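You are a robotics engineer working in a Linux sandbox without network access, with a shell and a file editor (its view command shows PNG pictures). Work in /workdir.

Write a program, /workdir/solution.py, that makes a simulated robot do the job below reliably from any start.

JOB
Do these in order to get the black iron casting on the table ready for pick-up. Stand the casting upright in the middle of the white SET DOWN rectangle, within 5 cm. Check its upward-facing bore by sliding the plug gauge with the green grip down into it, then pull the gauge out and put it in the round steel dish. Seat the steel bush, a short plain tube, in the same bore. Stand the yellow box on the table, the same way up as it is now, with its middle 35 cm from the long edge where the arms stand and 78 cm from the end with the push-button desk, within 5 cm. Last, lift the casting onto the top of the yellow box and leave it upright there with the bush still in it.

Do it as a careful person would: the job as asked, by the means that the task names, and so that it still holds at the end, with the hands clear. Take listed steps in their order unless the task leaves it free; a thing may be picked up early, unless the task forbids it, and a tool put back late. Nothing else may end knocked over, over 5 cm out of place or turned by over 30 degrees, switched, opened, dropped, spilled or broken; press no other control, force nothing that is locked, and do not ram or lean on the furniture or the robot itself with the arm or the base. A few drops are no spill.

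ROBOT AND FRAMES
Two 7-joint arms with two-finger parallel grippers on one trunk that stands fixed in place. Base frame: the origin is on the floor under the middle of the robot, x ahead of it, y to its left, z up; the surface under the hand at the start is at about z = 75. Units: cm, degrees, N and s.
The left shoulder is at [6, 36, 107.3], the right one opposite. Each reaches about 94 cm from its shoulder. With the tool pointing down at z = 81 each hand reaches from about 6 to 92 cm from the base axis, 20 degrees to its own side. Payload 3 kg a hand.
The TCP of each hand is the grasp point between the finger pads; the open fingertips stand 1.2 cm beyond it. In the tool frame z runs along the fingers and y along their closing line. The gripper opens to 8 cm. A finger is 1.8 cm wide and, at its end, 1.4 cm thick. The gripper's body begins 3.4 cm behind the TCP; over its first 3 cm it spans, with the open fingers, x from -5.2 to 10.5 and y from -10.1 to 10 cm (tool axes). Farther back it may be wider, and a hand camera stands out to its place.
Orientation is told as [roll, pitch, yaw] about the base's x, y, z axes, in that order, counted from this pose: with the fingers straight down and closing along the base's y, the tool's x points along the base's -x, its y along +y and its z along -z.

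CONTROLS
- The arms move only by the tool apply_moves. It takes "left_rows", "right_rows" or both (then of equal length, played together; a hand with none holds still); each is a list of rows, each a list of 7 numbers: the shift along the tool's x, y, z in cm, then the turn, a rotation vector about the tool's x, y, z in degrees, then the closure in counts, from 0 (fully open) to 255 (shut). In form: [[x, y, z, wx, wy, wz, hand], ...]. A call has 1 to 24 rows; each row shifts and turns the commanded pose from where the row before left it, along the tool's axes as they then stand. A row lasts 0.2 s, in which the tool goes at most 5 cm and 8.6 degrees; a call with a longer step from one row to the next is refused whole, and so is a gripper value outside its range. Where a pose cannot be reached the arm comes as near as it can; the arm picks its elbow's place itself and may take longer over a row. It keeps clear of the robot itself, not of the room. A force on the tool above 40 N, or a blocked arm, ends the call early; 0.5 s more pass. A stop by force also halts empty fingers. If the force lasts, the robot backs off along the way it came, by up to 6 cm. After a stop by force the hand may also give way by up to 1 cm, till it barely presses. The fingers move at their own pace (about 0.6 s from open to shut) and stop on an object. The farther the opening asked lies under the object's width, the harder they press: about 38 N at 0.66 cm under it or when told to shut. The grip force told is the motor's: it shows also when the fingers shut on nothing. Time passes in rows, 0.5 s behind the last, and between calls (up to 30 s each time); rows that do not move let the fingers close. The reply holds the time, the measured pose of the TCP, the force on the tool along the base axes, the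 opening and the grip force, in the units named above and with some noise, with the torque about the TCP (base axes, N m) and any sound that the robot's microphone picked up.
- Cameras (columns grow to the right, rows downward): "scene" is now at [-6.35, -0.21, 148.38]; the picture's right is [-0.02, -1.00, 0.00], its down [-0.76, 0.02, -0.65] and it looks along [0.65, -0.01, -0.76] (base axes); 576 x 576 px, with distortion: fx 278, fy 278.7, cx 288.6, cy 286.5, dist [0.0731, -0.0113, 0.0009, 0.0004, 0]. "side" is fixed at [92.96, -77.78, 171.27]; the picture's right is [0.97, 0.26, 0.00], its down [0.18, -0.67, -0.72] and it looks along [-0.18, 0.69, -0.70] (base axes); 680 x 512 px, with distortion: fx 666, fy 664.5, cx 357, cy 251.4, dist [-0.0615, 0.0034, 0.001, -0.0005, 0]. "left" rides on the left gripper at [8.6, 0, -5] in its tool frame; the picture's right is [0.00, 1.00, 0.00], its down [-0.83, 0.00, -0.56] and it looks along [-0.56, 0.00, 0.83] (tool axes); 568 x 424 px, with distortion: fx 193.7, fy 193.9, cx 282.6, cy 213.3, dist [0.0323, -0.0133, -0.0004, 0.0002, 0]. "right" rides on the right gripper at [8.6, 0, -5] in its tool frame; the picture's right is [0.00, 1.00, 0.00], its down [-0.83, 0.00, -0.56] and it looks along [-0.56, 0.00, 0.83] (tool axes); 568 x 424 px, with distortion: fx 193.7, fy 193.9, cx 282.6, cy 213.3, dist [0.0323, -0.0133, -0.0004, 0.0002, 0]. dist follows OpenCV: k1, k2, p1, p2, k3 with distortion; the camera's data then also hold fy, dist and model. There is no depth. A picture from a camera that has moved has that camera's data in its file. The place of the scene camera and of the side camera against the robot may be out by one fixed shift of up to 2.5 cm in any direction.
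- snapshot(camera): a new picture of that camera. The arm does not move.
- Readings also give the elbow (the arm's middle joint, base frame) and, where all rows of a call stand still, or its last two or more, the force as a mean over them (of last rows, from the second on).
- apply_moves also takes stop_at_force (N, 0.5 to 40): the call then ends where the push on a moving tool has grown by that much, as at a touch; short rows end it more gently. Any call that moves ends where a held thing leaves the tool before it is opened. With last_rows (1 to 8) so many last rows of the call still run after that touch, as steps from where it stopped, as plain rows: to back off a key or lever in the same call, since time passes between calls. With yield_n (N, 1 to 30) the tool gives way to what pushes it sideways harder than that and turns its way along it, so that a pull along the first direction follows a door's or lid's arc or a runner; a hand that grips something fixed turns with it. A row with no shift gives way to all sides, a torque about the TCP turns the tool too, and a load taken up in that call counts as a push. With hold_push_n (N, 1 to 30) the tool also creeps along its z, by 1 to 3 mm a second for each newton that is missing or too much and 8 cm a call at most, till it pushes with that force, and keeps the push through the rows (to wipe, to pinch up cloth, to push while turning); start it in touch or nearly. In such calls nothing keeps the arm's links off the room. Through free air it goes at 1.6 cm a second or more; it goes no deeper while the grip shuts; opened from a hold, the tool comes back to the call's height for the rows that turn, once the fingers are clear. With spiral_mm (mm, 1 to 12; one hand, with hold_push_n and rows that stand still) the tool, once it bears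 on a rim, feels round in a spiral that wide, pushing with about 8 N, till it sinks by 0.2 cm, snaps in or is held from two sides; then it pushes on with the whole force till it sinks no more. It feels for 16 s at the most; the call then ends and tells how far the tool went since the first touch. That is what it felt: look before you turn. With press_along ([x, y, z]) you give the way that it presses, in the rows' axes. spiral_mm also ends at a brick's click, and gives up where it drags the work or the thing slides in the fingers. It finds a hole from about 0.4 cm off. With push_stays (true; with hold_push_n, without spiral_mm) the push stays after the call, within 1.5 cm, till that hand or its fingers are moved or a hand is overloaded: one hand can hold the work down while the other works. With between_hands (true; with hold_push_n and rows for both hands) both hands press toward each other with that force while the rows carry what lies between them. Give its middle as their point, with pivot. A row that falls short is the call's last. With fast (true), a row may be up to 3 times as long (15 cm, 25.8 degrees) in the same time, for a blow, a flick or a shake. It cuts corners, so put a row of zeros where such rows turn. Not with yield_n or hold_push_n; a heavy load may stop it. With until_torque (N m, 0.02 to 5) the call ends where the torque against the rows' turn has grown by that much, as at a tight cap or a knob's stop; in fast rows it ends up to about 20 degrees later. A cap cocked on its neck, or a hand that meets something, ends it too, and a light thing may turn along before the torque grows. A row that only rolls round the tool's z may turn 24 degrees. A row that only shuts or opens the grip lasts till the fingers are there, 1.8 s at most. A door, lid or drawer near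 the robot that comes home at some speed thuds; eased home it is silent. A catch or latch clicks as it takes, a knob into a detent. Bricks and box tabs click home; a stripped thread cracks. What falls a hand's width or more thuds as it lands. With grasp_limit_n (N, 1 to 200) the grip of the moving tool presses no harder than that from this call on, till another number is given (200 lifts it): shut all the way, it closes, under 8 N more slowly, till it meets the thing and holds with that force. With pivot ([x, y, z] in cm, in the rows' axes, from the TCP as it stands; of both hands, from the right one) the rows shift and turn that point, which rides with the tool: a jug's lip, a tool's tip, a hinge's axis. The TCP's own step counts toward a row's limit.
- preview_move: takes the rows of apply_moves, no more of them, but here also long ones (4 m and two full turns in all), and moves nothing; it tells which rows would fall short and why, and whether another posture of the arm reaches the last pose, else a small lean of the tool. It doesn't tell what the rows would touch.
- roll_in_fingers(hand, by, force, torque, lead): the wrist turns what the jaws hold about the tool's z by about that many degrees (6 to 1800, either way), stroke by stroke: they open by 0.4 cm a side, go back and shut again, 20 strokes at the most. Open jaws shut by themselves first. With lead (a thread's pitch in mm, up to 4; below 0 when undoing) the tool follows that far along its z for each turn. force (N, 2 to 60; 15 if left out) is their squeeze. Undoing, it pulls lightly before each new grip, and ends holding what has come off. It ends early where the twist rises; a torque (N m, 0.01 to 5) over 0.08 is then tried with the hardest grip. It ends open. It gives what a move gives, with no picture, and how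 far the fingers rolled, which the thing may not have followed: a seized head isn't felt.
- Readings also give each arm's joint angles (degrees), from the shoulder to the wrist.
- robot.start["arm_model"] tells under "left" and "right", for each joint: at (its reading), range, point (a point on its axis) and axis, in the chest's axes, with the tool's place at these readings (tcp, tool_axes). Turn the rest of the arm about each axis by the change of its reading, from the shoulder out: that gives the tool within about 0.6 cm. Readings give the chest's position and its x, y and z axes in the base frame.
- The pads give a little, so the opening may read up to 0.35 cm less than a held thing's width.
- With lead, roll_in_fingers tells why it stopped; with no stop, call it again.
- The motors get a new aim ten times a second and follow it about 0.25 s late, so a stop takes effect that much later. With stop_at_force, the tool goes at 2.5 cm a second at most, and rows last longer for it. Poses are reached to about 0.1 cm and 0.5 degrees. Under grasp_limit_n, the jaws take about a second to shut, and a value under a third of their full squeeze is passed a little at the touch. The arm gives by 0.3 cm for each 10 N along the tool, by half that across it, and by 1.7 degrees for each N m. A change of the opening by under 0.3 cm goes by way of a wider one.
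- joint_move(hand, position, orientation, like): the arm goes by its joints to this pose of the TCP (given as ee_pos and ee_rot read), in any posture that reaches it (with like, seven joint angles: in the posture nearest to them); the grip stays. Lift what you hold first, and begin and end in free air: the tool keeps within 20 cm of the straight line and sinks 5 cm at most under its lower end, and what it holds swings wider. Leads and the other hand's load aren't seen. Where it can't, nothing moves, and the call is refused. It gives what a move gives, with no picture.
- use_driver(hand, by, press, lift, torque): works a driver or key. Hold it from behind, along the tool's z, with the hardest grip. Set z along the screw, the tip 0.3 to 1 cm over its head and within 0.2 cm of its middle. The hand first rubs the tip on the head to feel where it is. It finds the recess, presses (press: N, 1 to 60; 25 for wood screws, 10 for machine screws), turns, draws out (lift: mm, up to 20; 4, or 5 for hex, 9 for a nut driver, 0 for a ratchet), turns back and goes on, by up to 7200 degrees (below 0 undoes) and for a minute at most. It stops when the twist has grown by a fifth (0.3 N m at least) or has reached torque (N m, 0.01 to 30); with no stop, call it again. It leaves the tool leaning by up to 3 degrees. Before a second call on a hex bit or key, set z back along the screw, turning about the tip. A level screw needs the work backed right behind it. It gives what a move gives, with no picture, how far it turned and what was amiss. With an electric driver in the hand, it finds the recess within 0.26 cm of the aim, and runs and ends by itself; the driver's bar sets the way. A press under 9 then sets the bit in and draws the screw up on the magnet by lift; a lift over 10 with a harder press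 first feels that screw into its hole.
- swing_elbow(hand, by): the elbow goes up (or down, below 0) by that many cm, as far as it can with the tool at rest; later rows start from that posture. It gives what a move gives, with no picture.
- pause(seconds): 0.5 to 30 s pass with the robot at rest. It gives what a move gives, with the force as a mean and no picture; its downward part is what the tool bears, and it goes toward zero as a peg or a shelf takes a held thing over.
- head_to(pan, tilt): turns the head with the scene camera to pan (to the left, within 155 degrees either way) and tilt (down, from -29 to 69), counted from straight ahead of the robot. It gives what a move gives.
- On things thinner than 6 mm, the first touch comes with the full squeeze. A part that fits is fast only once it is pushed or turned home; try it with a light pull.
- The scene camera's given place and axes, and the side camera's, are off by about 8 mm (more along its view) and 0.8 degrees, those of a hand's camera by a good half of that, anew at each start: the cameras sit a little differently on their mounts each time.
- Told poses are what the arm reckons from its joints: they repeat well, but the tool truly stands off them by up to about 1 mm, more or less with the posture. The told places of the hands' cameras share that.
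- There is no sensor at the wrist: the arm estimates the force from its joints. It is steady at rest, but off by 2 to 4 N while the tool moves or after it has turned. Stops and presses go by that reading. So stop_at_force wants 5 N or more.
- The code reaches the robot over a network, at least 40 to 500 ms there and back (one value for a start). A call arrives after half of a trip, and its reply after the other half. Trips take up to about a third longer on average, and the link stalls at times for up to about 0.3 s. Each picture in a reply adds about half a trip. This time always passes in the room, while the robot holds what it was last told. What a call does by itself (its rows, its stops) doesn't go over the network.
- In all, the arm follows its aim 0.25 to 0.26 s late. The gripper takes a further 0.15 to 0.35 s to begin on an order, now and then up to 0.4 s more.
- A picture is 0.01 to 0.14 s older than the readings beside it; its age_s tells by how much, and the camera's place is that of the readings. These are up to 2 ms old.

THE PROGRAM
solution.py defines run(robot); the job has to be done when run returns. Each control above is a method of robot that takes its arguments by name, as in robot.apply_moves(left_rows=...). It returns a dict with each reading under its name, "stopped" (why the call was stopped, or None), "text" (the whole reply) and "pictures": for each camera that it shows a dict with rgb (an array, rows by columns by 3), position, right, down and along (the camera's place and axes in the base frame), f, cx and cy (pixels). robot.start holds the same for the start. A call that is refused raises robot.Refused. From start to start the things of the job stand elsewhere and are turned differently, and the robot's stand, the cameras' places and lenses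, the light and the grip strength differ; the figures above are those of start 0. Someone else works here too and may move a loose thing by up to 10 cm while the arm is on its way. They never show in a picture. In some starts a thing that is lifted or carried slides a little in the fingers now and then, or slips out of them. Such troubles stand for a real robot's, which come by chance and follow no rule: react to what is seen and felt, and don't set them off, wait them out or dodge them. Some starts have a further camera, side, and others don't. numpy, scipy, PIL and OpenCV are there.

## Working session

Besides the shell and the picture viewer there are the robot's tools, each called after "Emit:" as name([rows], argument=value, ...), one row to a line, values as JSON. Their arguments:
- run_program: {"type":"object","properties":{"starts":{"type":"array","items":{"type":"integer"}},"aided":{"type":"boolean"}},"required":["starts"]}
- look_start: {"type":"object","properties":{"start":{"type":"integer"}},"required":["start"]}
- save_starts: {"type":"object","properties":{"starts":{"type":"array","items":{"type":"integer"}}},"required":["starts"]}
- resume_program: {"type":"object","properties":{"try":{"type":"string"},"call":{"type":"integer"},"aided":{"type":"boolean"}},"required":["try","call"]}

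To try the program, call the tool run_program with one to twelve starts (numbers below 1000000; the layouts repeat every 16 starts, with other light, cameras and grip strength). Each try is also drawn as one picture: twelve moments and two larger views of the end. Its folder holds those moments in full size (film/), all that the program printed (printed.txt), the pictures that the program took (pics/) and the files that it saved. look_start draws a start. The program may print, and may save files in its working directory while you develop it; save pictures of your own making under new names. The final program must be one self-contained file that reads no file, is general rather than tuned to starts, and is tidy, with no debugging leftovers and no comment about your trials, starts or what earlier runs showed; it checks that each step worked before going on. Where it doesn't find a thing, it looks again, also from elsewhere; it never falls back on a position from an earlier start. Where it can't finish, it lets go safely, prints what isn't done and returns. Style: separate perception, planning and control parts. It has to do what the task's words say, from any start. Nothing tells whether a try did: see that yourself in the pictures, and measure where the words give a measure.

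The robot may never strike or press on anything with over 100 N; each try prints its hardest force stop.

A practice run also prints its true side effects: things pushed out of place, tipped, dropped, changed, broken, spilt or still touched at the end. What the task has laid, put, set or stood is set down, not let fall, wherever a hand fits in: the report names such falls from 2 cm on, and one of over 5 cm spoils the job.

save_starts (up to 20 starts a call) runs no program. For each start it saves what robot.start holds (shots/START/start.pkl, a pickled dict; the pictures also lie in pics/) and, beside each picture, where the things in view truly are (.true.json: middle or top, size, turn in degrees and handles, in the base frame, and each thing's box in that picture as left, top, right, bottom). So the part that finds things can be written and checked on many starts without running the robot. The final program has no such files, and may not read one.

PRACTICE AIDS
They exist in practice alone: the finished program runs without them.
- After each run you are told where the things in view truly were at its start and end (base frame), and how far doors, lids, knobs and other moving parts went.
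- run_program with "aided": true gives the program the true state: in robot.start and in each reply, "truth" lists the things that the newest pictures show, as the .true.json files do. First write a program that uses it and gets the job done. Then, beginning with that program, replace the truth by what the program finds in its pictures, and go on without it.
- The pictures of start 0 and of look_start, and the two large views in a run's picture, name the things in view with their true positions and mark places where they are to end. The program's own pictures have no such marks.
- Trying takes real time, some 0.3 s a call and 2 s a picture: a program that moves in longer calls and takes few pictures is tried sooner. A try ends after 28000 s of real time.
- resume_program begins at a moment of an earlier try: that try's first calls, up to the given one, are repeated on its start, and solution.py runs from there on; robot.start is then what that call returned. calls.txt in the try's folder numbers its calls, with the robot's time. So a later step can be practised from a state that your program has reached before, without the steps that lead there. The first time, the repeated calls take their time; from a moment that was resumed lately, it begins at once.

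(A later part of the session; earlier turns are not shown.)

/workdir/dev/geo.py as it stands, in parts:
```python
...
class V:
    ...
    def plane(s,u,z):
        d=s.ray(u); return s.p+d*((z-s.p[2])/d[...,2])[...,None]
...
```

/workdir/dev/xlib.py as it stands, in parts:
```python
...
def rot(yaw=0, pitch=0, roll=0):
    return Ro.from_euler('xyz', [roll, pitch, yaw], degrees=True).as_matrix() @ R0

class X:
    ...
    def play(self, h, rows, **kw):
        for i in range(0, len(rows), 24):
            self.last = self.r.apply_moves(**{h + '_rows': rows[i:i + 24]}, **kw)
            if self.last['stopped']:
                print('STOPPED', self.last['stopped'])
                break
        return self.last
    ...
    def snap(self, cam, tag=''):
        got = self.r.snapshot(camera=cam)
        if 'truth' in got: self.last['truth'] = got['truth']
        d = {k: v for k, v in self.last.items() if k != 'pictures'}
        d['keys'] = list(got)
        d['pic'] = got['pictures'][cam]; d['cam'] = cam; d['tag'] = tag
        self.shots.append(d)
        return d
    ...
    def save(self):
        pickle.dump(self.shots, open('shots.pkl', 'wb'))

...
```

View /workdir/v/a.png

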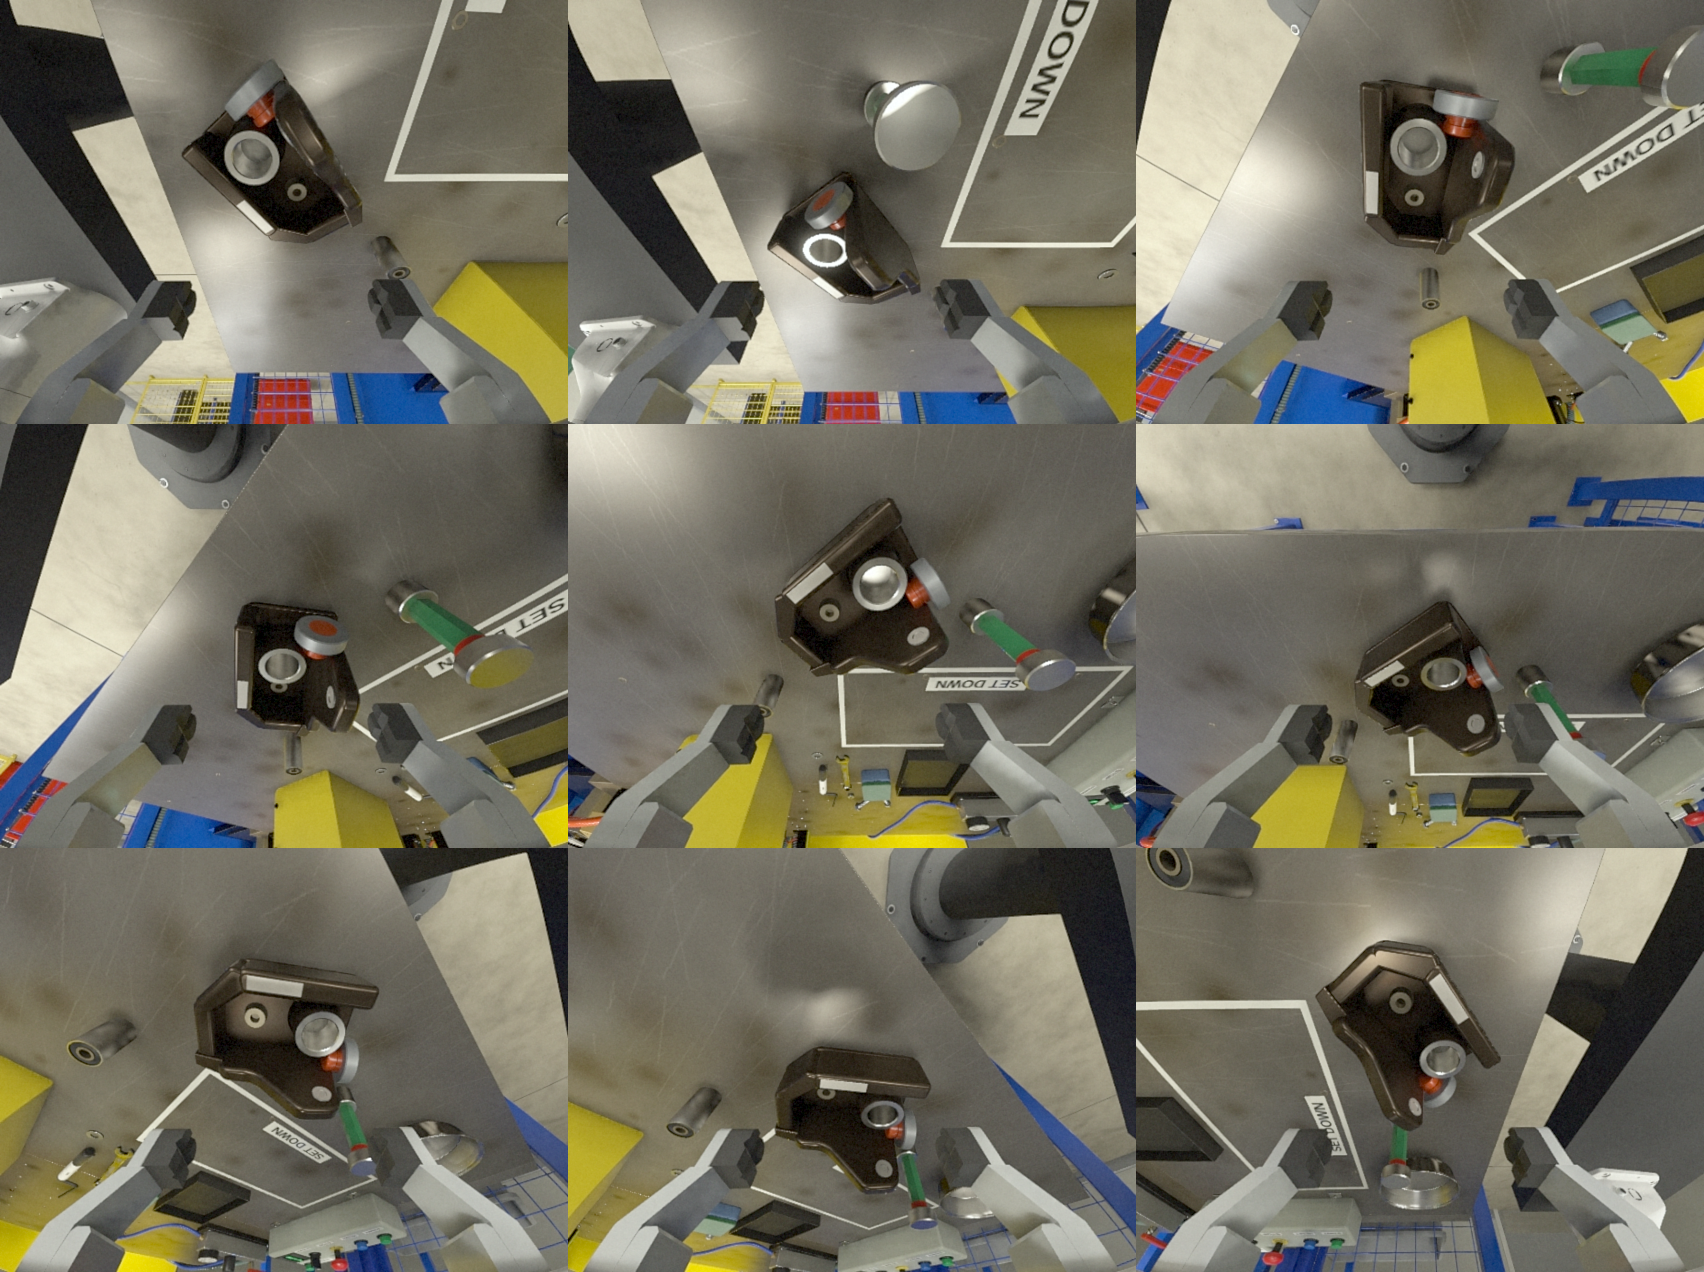

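```bash
cd /workdir; cat > dev/e6.py <<'E'

def run(robot):
    x = X(robot)
    log = []
    for pan, tilt in [(0, 10), (45, 10), (90, 10), (45, 45), (90, 45), (-45, 10), (-90, 10), (-45, 45), (-90, 45), (0, 45)]:
        x.last = robot.head_to(pan=pan, tilt=tilt); x.snap('scene', f'{pan},{tilt}')
    def path(h, p, R):
        rows = x.rows(h, p, R)
        for i in range(0, len(rows), 2):
            x.play(h, rows[i:i + 2])
            log.append((h, x.last[h + '_joint angles'], x.last[h + '_ee_pos'], x.last[h + '_ee_rot'], x.last[h + '_elbow'], x.last['clock']))
        print(h, p, x.last[h + '_ee_pos'], x.last[h + '_joint angles'], x.last[h + '_elbow'])
    path('right', [45, -35, 115], rot(0))
    for p, yaw, pitch in [([55, 20, 115], -90, 0), ([55, 0, 110], -90, -30), ([45, -10, 100], -90, -30), ([45, -10, 100], -10, -30), ([45, -10, 100], -170, -30), ([65, 15, 100], -90, -30), ([45, 25, 115], -90, 0), ([45, 25, 115], 0, 0), ([45, 25, 115], 90, 0), ([60, 10, 115], 90, 0), ([45, 30, 115], 0, 0)]:
        path('left', p, rot(yaw, pitch)); x.snap('left', str((p, yaw, pitch)))
    for p, yaw, pitch in [([55, -20, 115], 90, 0), ([55, 0, 110], 90, -30), ([45, -10, 100], 90, -30), ([45, -10, 100], 10, -30), ([45, -10, 100], 170, -30), ([65, 10, 100], 90, -30), ([45, -25, 115], 90, 0), ([45, -25, 115], 0, 0), ([45, -25, 115], -90, 0), ([65, -15, 115], -90, 0), ([45, -30, 115], 0, 0)]:
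        path('right', p, rot(yaw, pitch)); x.snap('right', str((p, yaw, pitch)))
    x.save()
    pickle.dump((robot.start['arm_model'], log), open('log.pkl', 'wb'))
E
cat dev/xlib.py dev/e6.py > solution.py
```

```text
(no output)
```

Emit:
run_program(starts=[0], aided=true)

```text
start 0: the program ran to its end; ended at 182 s after 161 calls; force stops 0; side effects: none; picture: runs/009_start0/film.png
truly, at the start (base frame, cm): iron casting middle [43.8, -7.3, 79.9], turned -53.0 degrees; fixture table set-down area top [66.0, 12.0, 75.0], turned -180.0 degrees; plug gauge middle [46.2, 7.0, 80.2], turned 77.0 degrees; bore top [41.4, -4.7, 76.2], turned -53.0 degrees; steel parts dish middle [43.7, 25.0, 77.1], turned 170.0 degrees; steel bush middle [57.4, -18.4, 77.6], turned 65.0 degrees; yellow box middle [83.9, -29.7, 85.8], turned 89.0 degrees; fixture table top [88.0, -2.0, 75.0], turned -180.0 degrees
truly, at the end (base frame, cm): iron casting middle [43.8, -7.3, 79.9], turned -53.0 degrees; fixture table set-down area top [66.0, 12.0, 75.0], turned -180.0 degrees; plug gauge middle [46.2, 7.0, 80.2], turned 77.0 degrees; bore top [41.4, -4.7, 76.2], turned -53.0 degrees; steel parts dish middle [43.7, 25.0, 77.1], turned 170.0 degrees; steel bush middle [57.4, -18.4, 77.6], turned 65.0 degrees; yellow box middle [83.9, -29.7, 85.8], turned 89.0 degrees; fixture table top [88.0, -2.0, 75.0], turned -180.0 degrees; outer green start button middle [62.5, 43.7, 81.8], slid to -0.0 (shut 0.0, open 0.4); blue reset button middle [68.5, 43.7, 81.8], slid to -0.0 (shut 0.0, open 0.4)
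truly, parts that move: outer green start button slides from 0 (shut) to 4 (open) mm: -0 at the start, -0 to -0 on the way, -0 at the end; blue reset button slides from 0 (shut) to 4 (open) mm: -0 at the start, -0 to -0 on the way, -0 at the end; red emergency stop slides from 0 (shut) to 8 (open) mm: 0 at the start, 0 to 0 on the way, 0 at the end; power switch turns from 0 (shut) to 90 (open) degrees: 90 at the start, 90 to 90 on the way, 90 at the end
5, 115] [45.01, -34.94, 115.07] [2.1, -30.6, -0.5, 137.1, -0.2, 73.4, 1.7] [-2.98, -36.4, 138.69]
left [55, 20, 115] [54.97, 19.96, 114.98] [15.8, -8.2, 2.3, 116.2, 0.2, 72.0, -72.2] [9.42, 34.69, 139.79]
left [55, 0, 110] [55.0, -0.0, 110.06] [23.1, 2.3, 8.0, 116.8, 33.9, 49.5, -78.8] [14.19, 31.29, 138.49]
left [45, -10, 100] [45.05, -10.02, 99.91] [31.8, 7.6, 16.6, 127.1, 39.4, 28.0, -74.4] [14.99, 27.7, 137.59]
left [45, -10, 100] [45.05, -10.0, 100.04] [62.1, 7.3, -11.0, 126.9, -39.8, 28.8, 74.1] [13.01, 26.11, 137.59]
left [45, -10, 100] [45.05, -9.97, 100.05] [27.4, 24.9, 17.8, 95.9, 17.0, 78.6, -131.5] [22.99, 24.4, 132.7]
left [65, 15, 100] [64.9, 14.89, 99.91] [10.5, 15.4, 3.2, 112.4, 37.6, 51.3, -99.9] [22.0, 32.6, 135.61]
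left [45, 25, 115] [45.07, 25.16, 115.02] [11.5, -28.0, 3.4, 135.0, 1.7, 72.7, -76.2] [-1.51, 37.01, 139.12]
left [45, 25, 115] [45.07, 25.02, 115.05] [-4.5, -29.0, 17.1, 134.4, 8.4, 73.8, 8.3] [-2.19, 32.89, 138.81]
left [45, 25, 115] [44.98, 25.03, 115.03] [-22.9, -33.3, 31.7, 134.1, 17.5, 76.1, 90.0] [-2.9, 27.51, 137.59]
left [60, 10, 115] [59.87, 9.95, 115.0] [-4.3, 7.7, 32.2, 98.5, -4.2, 75.0, 118.6] [17.5, 32.51, 137.7]
left [45, 30, 115] [45.05, 29.94, 115.03] [-2.3, -30.1, 9.3, 136.3, 4.8, 73.5, 4.1] [-2.68, 34.31, 138.69]
right [55, -20, 115] [54.93, -19.95, 115.01] [20.1, -8.1, -1.8, 116.1, -0.5, 72.2, -71.6] [9.6, -35.01, 139.68]
right [55, 0, 110] [54.98, -0.0, 110.06] [27.1, 2.3, 3.9, 116.7, 33.8, 50.0, -78.8] [14.19, -31.19, 138.52]
right [45, -10, 100] [45.01, -9.88, 99.98] [26.6, -11.8, 2.1, 147.3, 46.3, 38.3, -97.1] [7.29, -35.0, 139.89]
right [45, -10, 100] [45.03, -10.08, 99.94] [-15.7, -24.0, 57.0, 157.0, 21.0, 11.4, 14.3] [-0.51, -27.0, 137.99]
right [45, -10, 100] [44.99, -10.06, 99.94] [31.1, 5.3, -4.4, 121.3, 17.7, 78.8, -151.3] [15.8, -30.81, 137.99]
right [65, 10, 100] [65.1, 9.96, 99.87] [40.2, 32.4, -7.8, 88.5, 39.4, 48.7, -79.7] [24.99, -21.48, 129.6]
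right [45, -25, 115] [44.8, -24.99, 115.02] [34.7, -29.4, -15.9, 135.0, -7.7, 73.5, -66.6] [0.18, -42.7, 138.71]
right [45, -25, 115] [45.03, -25.0, 115.08] [16.8, -27.8, -0.9, 134.8, -0.5, 72.8, 16.1] [-1.09, -38.3, 139.08]
right [45, -25, 115] [45.04, -24.95, 114.93] [0.8, -28.3, 12.7, 134.7, 6.1, 73.2, 100.5] [-1.9, -34.3, 138.89]
right [65, -15, 115] [64.9, -14.97, 115.08] [2.8, 12.3, 19.0, 91.4, -4.3, 77.0, 112.4] [20.21, -32.61, 136.51]
right [45, -30, 115] [45.17, -29.99, 114.86] [3.0, -29.6, 4.8, 136.5, 2.7, 72.8, 6.1] [-2.51, -35.81, 138.8]
```

```bash
cd /workdir; python - <<'E'
import pickle,cv2,numpy as np
S=pickle.load(open('runs/009_start0/shots.pkl','rb'))
print([(i,s['cam'],s['tag']) for i,s in enumerate(S)])
g=lambda im:(255*(im/255.)**0.75).astype(np.uint8)
ims=[g(S[i]['pic']['rgb']) for i in (1,0,5,3,9,7)]
cv2.imwrite('v/a.png',np.vstack([np.hstack(ims[:3]),np.hstack(ims[3:])])[...,::-1])
E
```

```text
[(0, 'scene', '0,10'), (1, 'scene', '45,10'), (2, 'scene', '90,10'), (3, 'scene', '45,45'), (4, 'scene', '90,45'), (5, 'scene', '-45,10'), (6, 'scene', '-90,10'), (7, 'scene', '-45,45'), (8, 'scene', '-90,45'), (9, 'scene', '0,45'), (10, 'left', '([55, 20, 115], -90, 0)'), (11, 'left', '([55, 0, 110], -90, -30)'), (12, 'left', '([45, -10, 100], -90, -30)'), (13, 'left', '([45, -10, 100], -10, -30)'), (14, 'left', '([45, -10, 100], -170, -30)'), (15, 'left', '([65, 15, 100], -90, -30)'), (16, 'left', '([45, 25, 115], -90, 0)'), (17, 'left', '([45, 25, 115], 0, 0)'), (18, 'left', '([45, 25, 115], 90, 0)'), (19, 'left', '([60, 10, 115], 90, 0)'), (20, 'left', '([45, 30, 115], 0, 0)'), (21, 'right', '([55, -20, 115], 90, 0)'), (22, 'right', '([55, 0, 110], 90, -30)'), (23, 'right', '([45, -10, 100], 90, -30)'), (24, 'right', '([45, -10, 100], 10, -30)'), (25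, 'right', '([45, -10, 100], 170, -30)'), (26, 'right', '([65, 10, 100], 90, -30)'), (27, 'right', '([45, -25, 115], 90, 0)'), (28, 'right', '([45, -25, 115], 0, 0)'), (29, 'right', '([45, -25, 115], -90, 0)'), (30, 'right', '([65, -15, 115], -90, 0)'), (31, 'right', '([45, -30, 115], 0, 0)')]
```

View /workdir/v/a.png

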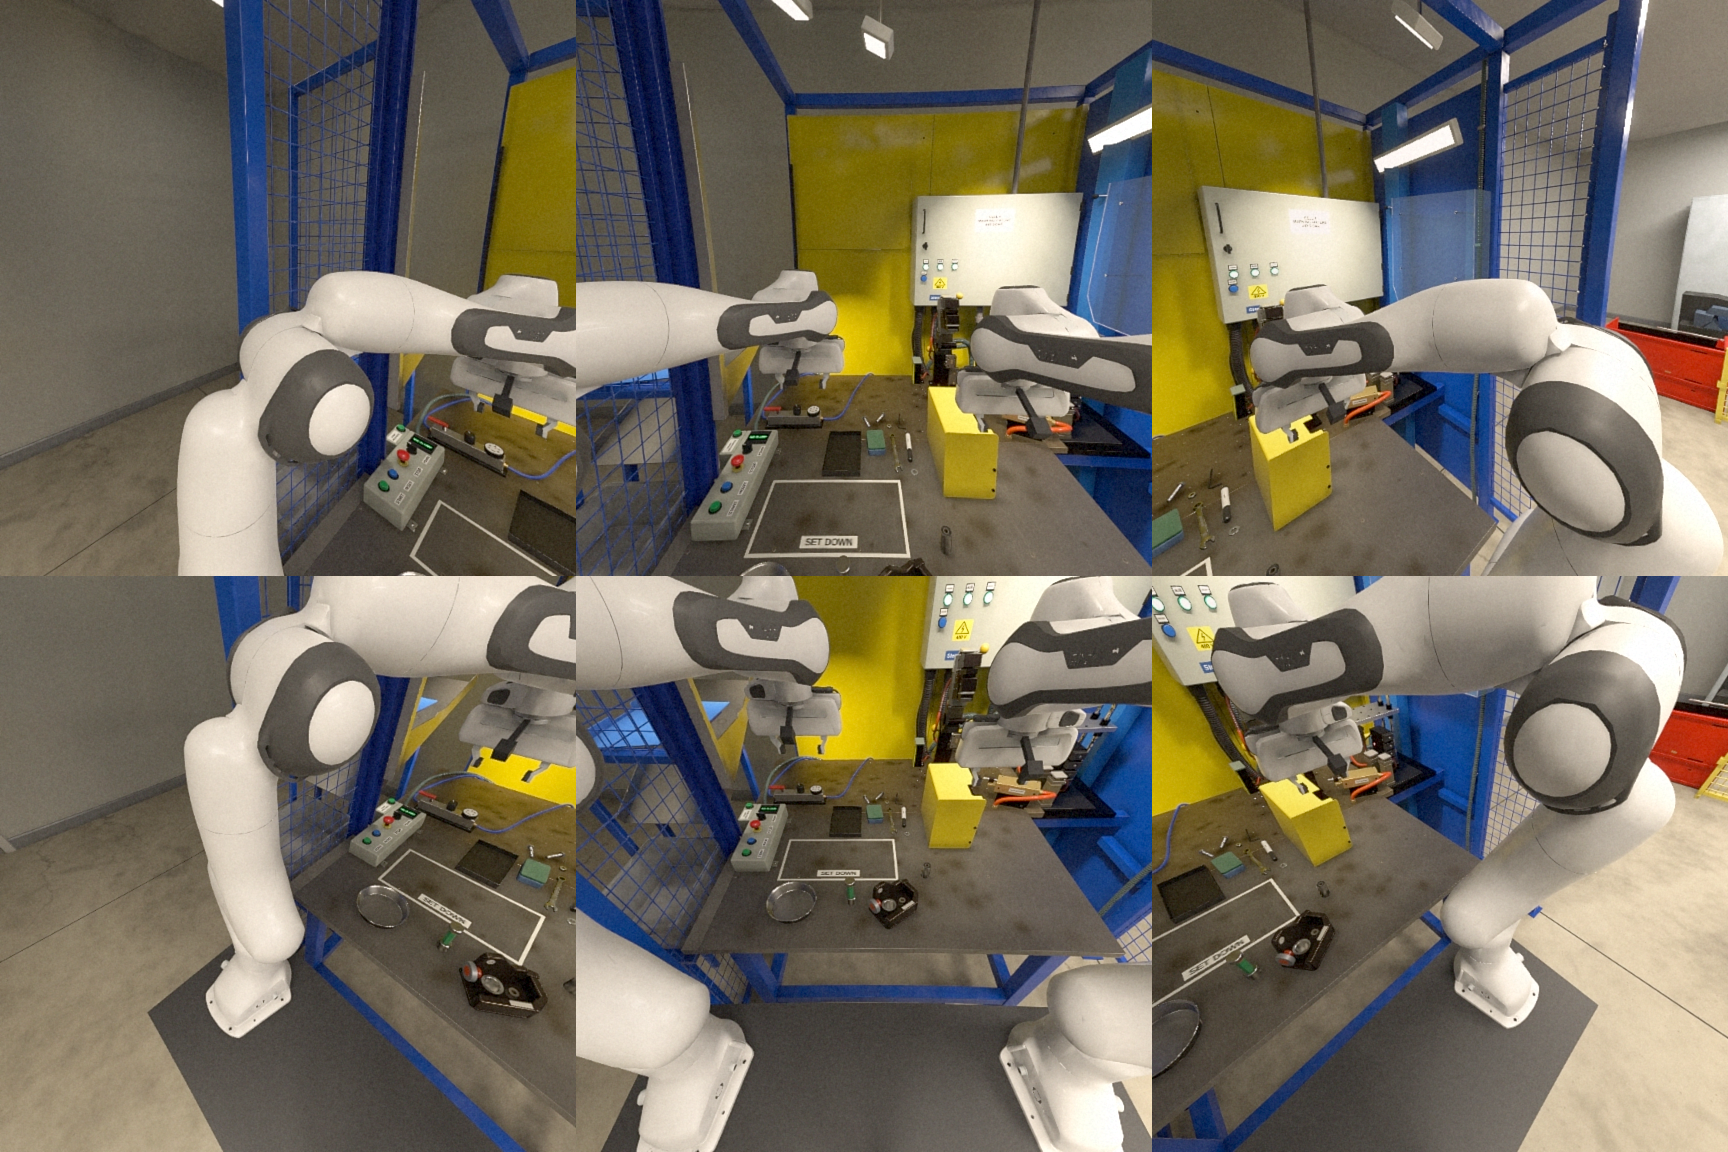

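```bash
cd /workdir; cat > dev/kin.py <<'E'
import numpy as np
from scipy.spatial.transform import Rotation as Ro
def skew(a): return np.array([[0,-a[2],a[1]],[a[2],0,-a[0]],[-a[1],a[0],0]])
class K:
    def __init__(s,m,chest):
        s.m=m
E
python - <<'E'
import pickle,cv2,numpy as np,sys
sys.path.insert(0,'dev'); from geo import *
S=pickle.load(open('runs/009_start0/shots.pkl','rb'))
v=V(S[9]['pic'])
for n,u in dict(nearleft=(104,374),nearright=(545,377),farright=(452,245),farleft=(195,182),deskend=(152,295)).items(): print(n,v.plane(np.array(u,float),75))
m,log=pickle.load(open('runs/009_start0/log.pkl','rb'))
print(m['left']); print(m['right'])
g=lambda im:(255*(im/255.)**0.75).astype(np.uint8)
ims=[g(S[i]['pic']['rgb']) for i in (16,17,18,19,27,28,29,30,22)]
cv2.imwrite('v/a.png',np.vstack([np.hstack(ims[k:k+3]) for k in (0,3,6)])[...,::-1])
E
```

```text
nearleft [33.73 51.68 75.  ]
nearright [ 33.44 -70.02  75.  ]
farright [ 93.39 -70.24  75.  ]
farleft [154.52  54.97  75.  ]
deskend [63.87 49.22 75.  ]
{'at': [14.12, 0.11, 4.93, 100.75, 0.0, 79.13, 19.07], 'range': [[-164.0, 164.0], [-99.0, 99.0], [-164.0, 164.0], [6.0, 174.0], [-164.0, 164.0], [-33.0, 179.0], [-209.0, 119.0]], 'point': [[6.0, 36.0, 0.0], [6.0, 36.0, 0.0], [6.06, 35.98, 31.6], [13.86, 33.29, 31.58], [50.98, 20.48, 32.45], [50.98, 20.48, 32.45], [59.29, 17.6, 21.75]], 'axis': [[0.0, 0.0, -1.0], [0.244, 0.9698, 0.0], [-0.0019, 0.0005, -1.0], [0.3264, 0.9452, -0.0002], [-0.9283, 0.3206, 0.1885], [0.3264, 0.9452, -0.0002], [0.0, 0.0002, 1.0]], 'slides': [False, False, False, False, False, False, False], 'tcp': [59.29, 17.6, 11.75], 'tool_axes': [[-1.0, -0.0004, 0.0], [-0.0004, 1.0, -0.0002], [0.0, -0.0002, -1.0]]}
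{'at': [5.57, -25.71, 6.3, 129.4, 2.82, 76.08, 10.64], 'range': [[-164.0, 164.0], [-99.0, 99.0], [-164.0, 164.0], [6.0, 174.0], [-164.0, 164.0], [-33.0, 179.0], [-209.0, 119.0]], 'point': [[6.0, -36.0, 0.0], [6.0, -36.0, 0.0], [-7.65, -37.33, 28.47], [-0.38, -35.71, 32.03], [38.14, -28.11, 30.87], [38.14, -28.11, 30.87], [46.81, -26.49, 20.18]], 'axis': [[0.0, 0.0, 1.0], [-0.0971, 0.9953, 0.0], [-0.4318, -0.0421, 0.901], [-0.1949, 0.9797, -0.0476], [0.9546, 0.1783, -0.2387], [-0.1835, 0.983, 0.0001], [0.002, 0.0005, -1.0]], 'slides': [False, False, False, False, False, False, False], 'tcp': [46.83, -26.48, 10.18], 'tool_axes': [[-1.0, 0.0011, -0.002], [0.0011, 1.0, 0.0005], [0.002, 0.0005, -1.0]]}
```

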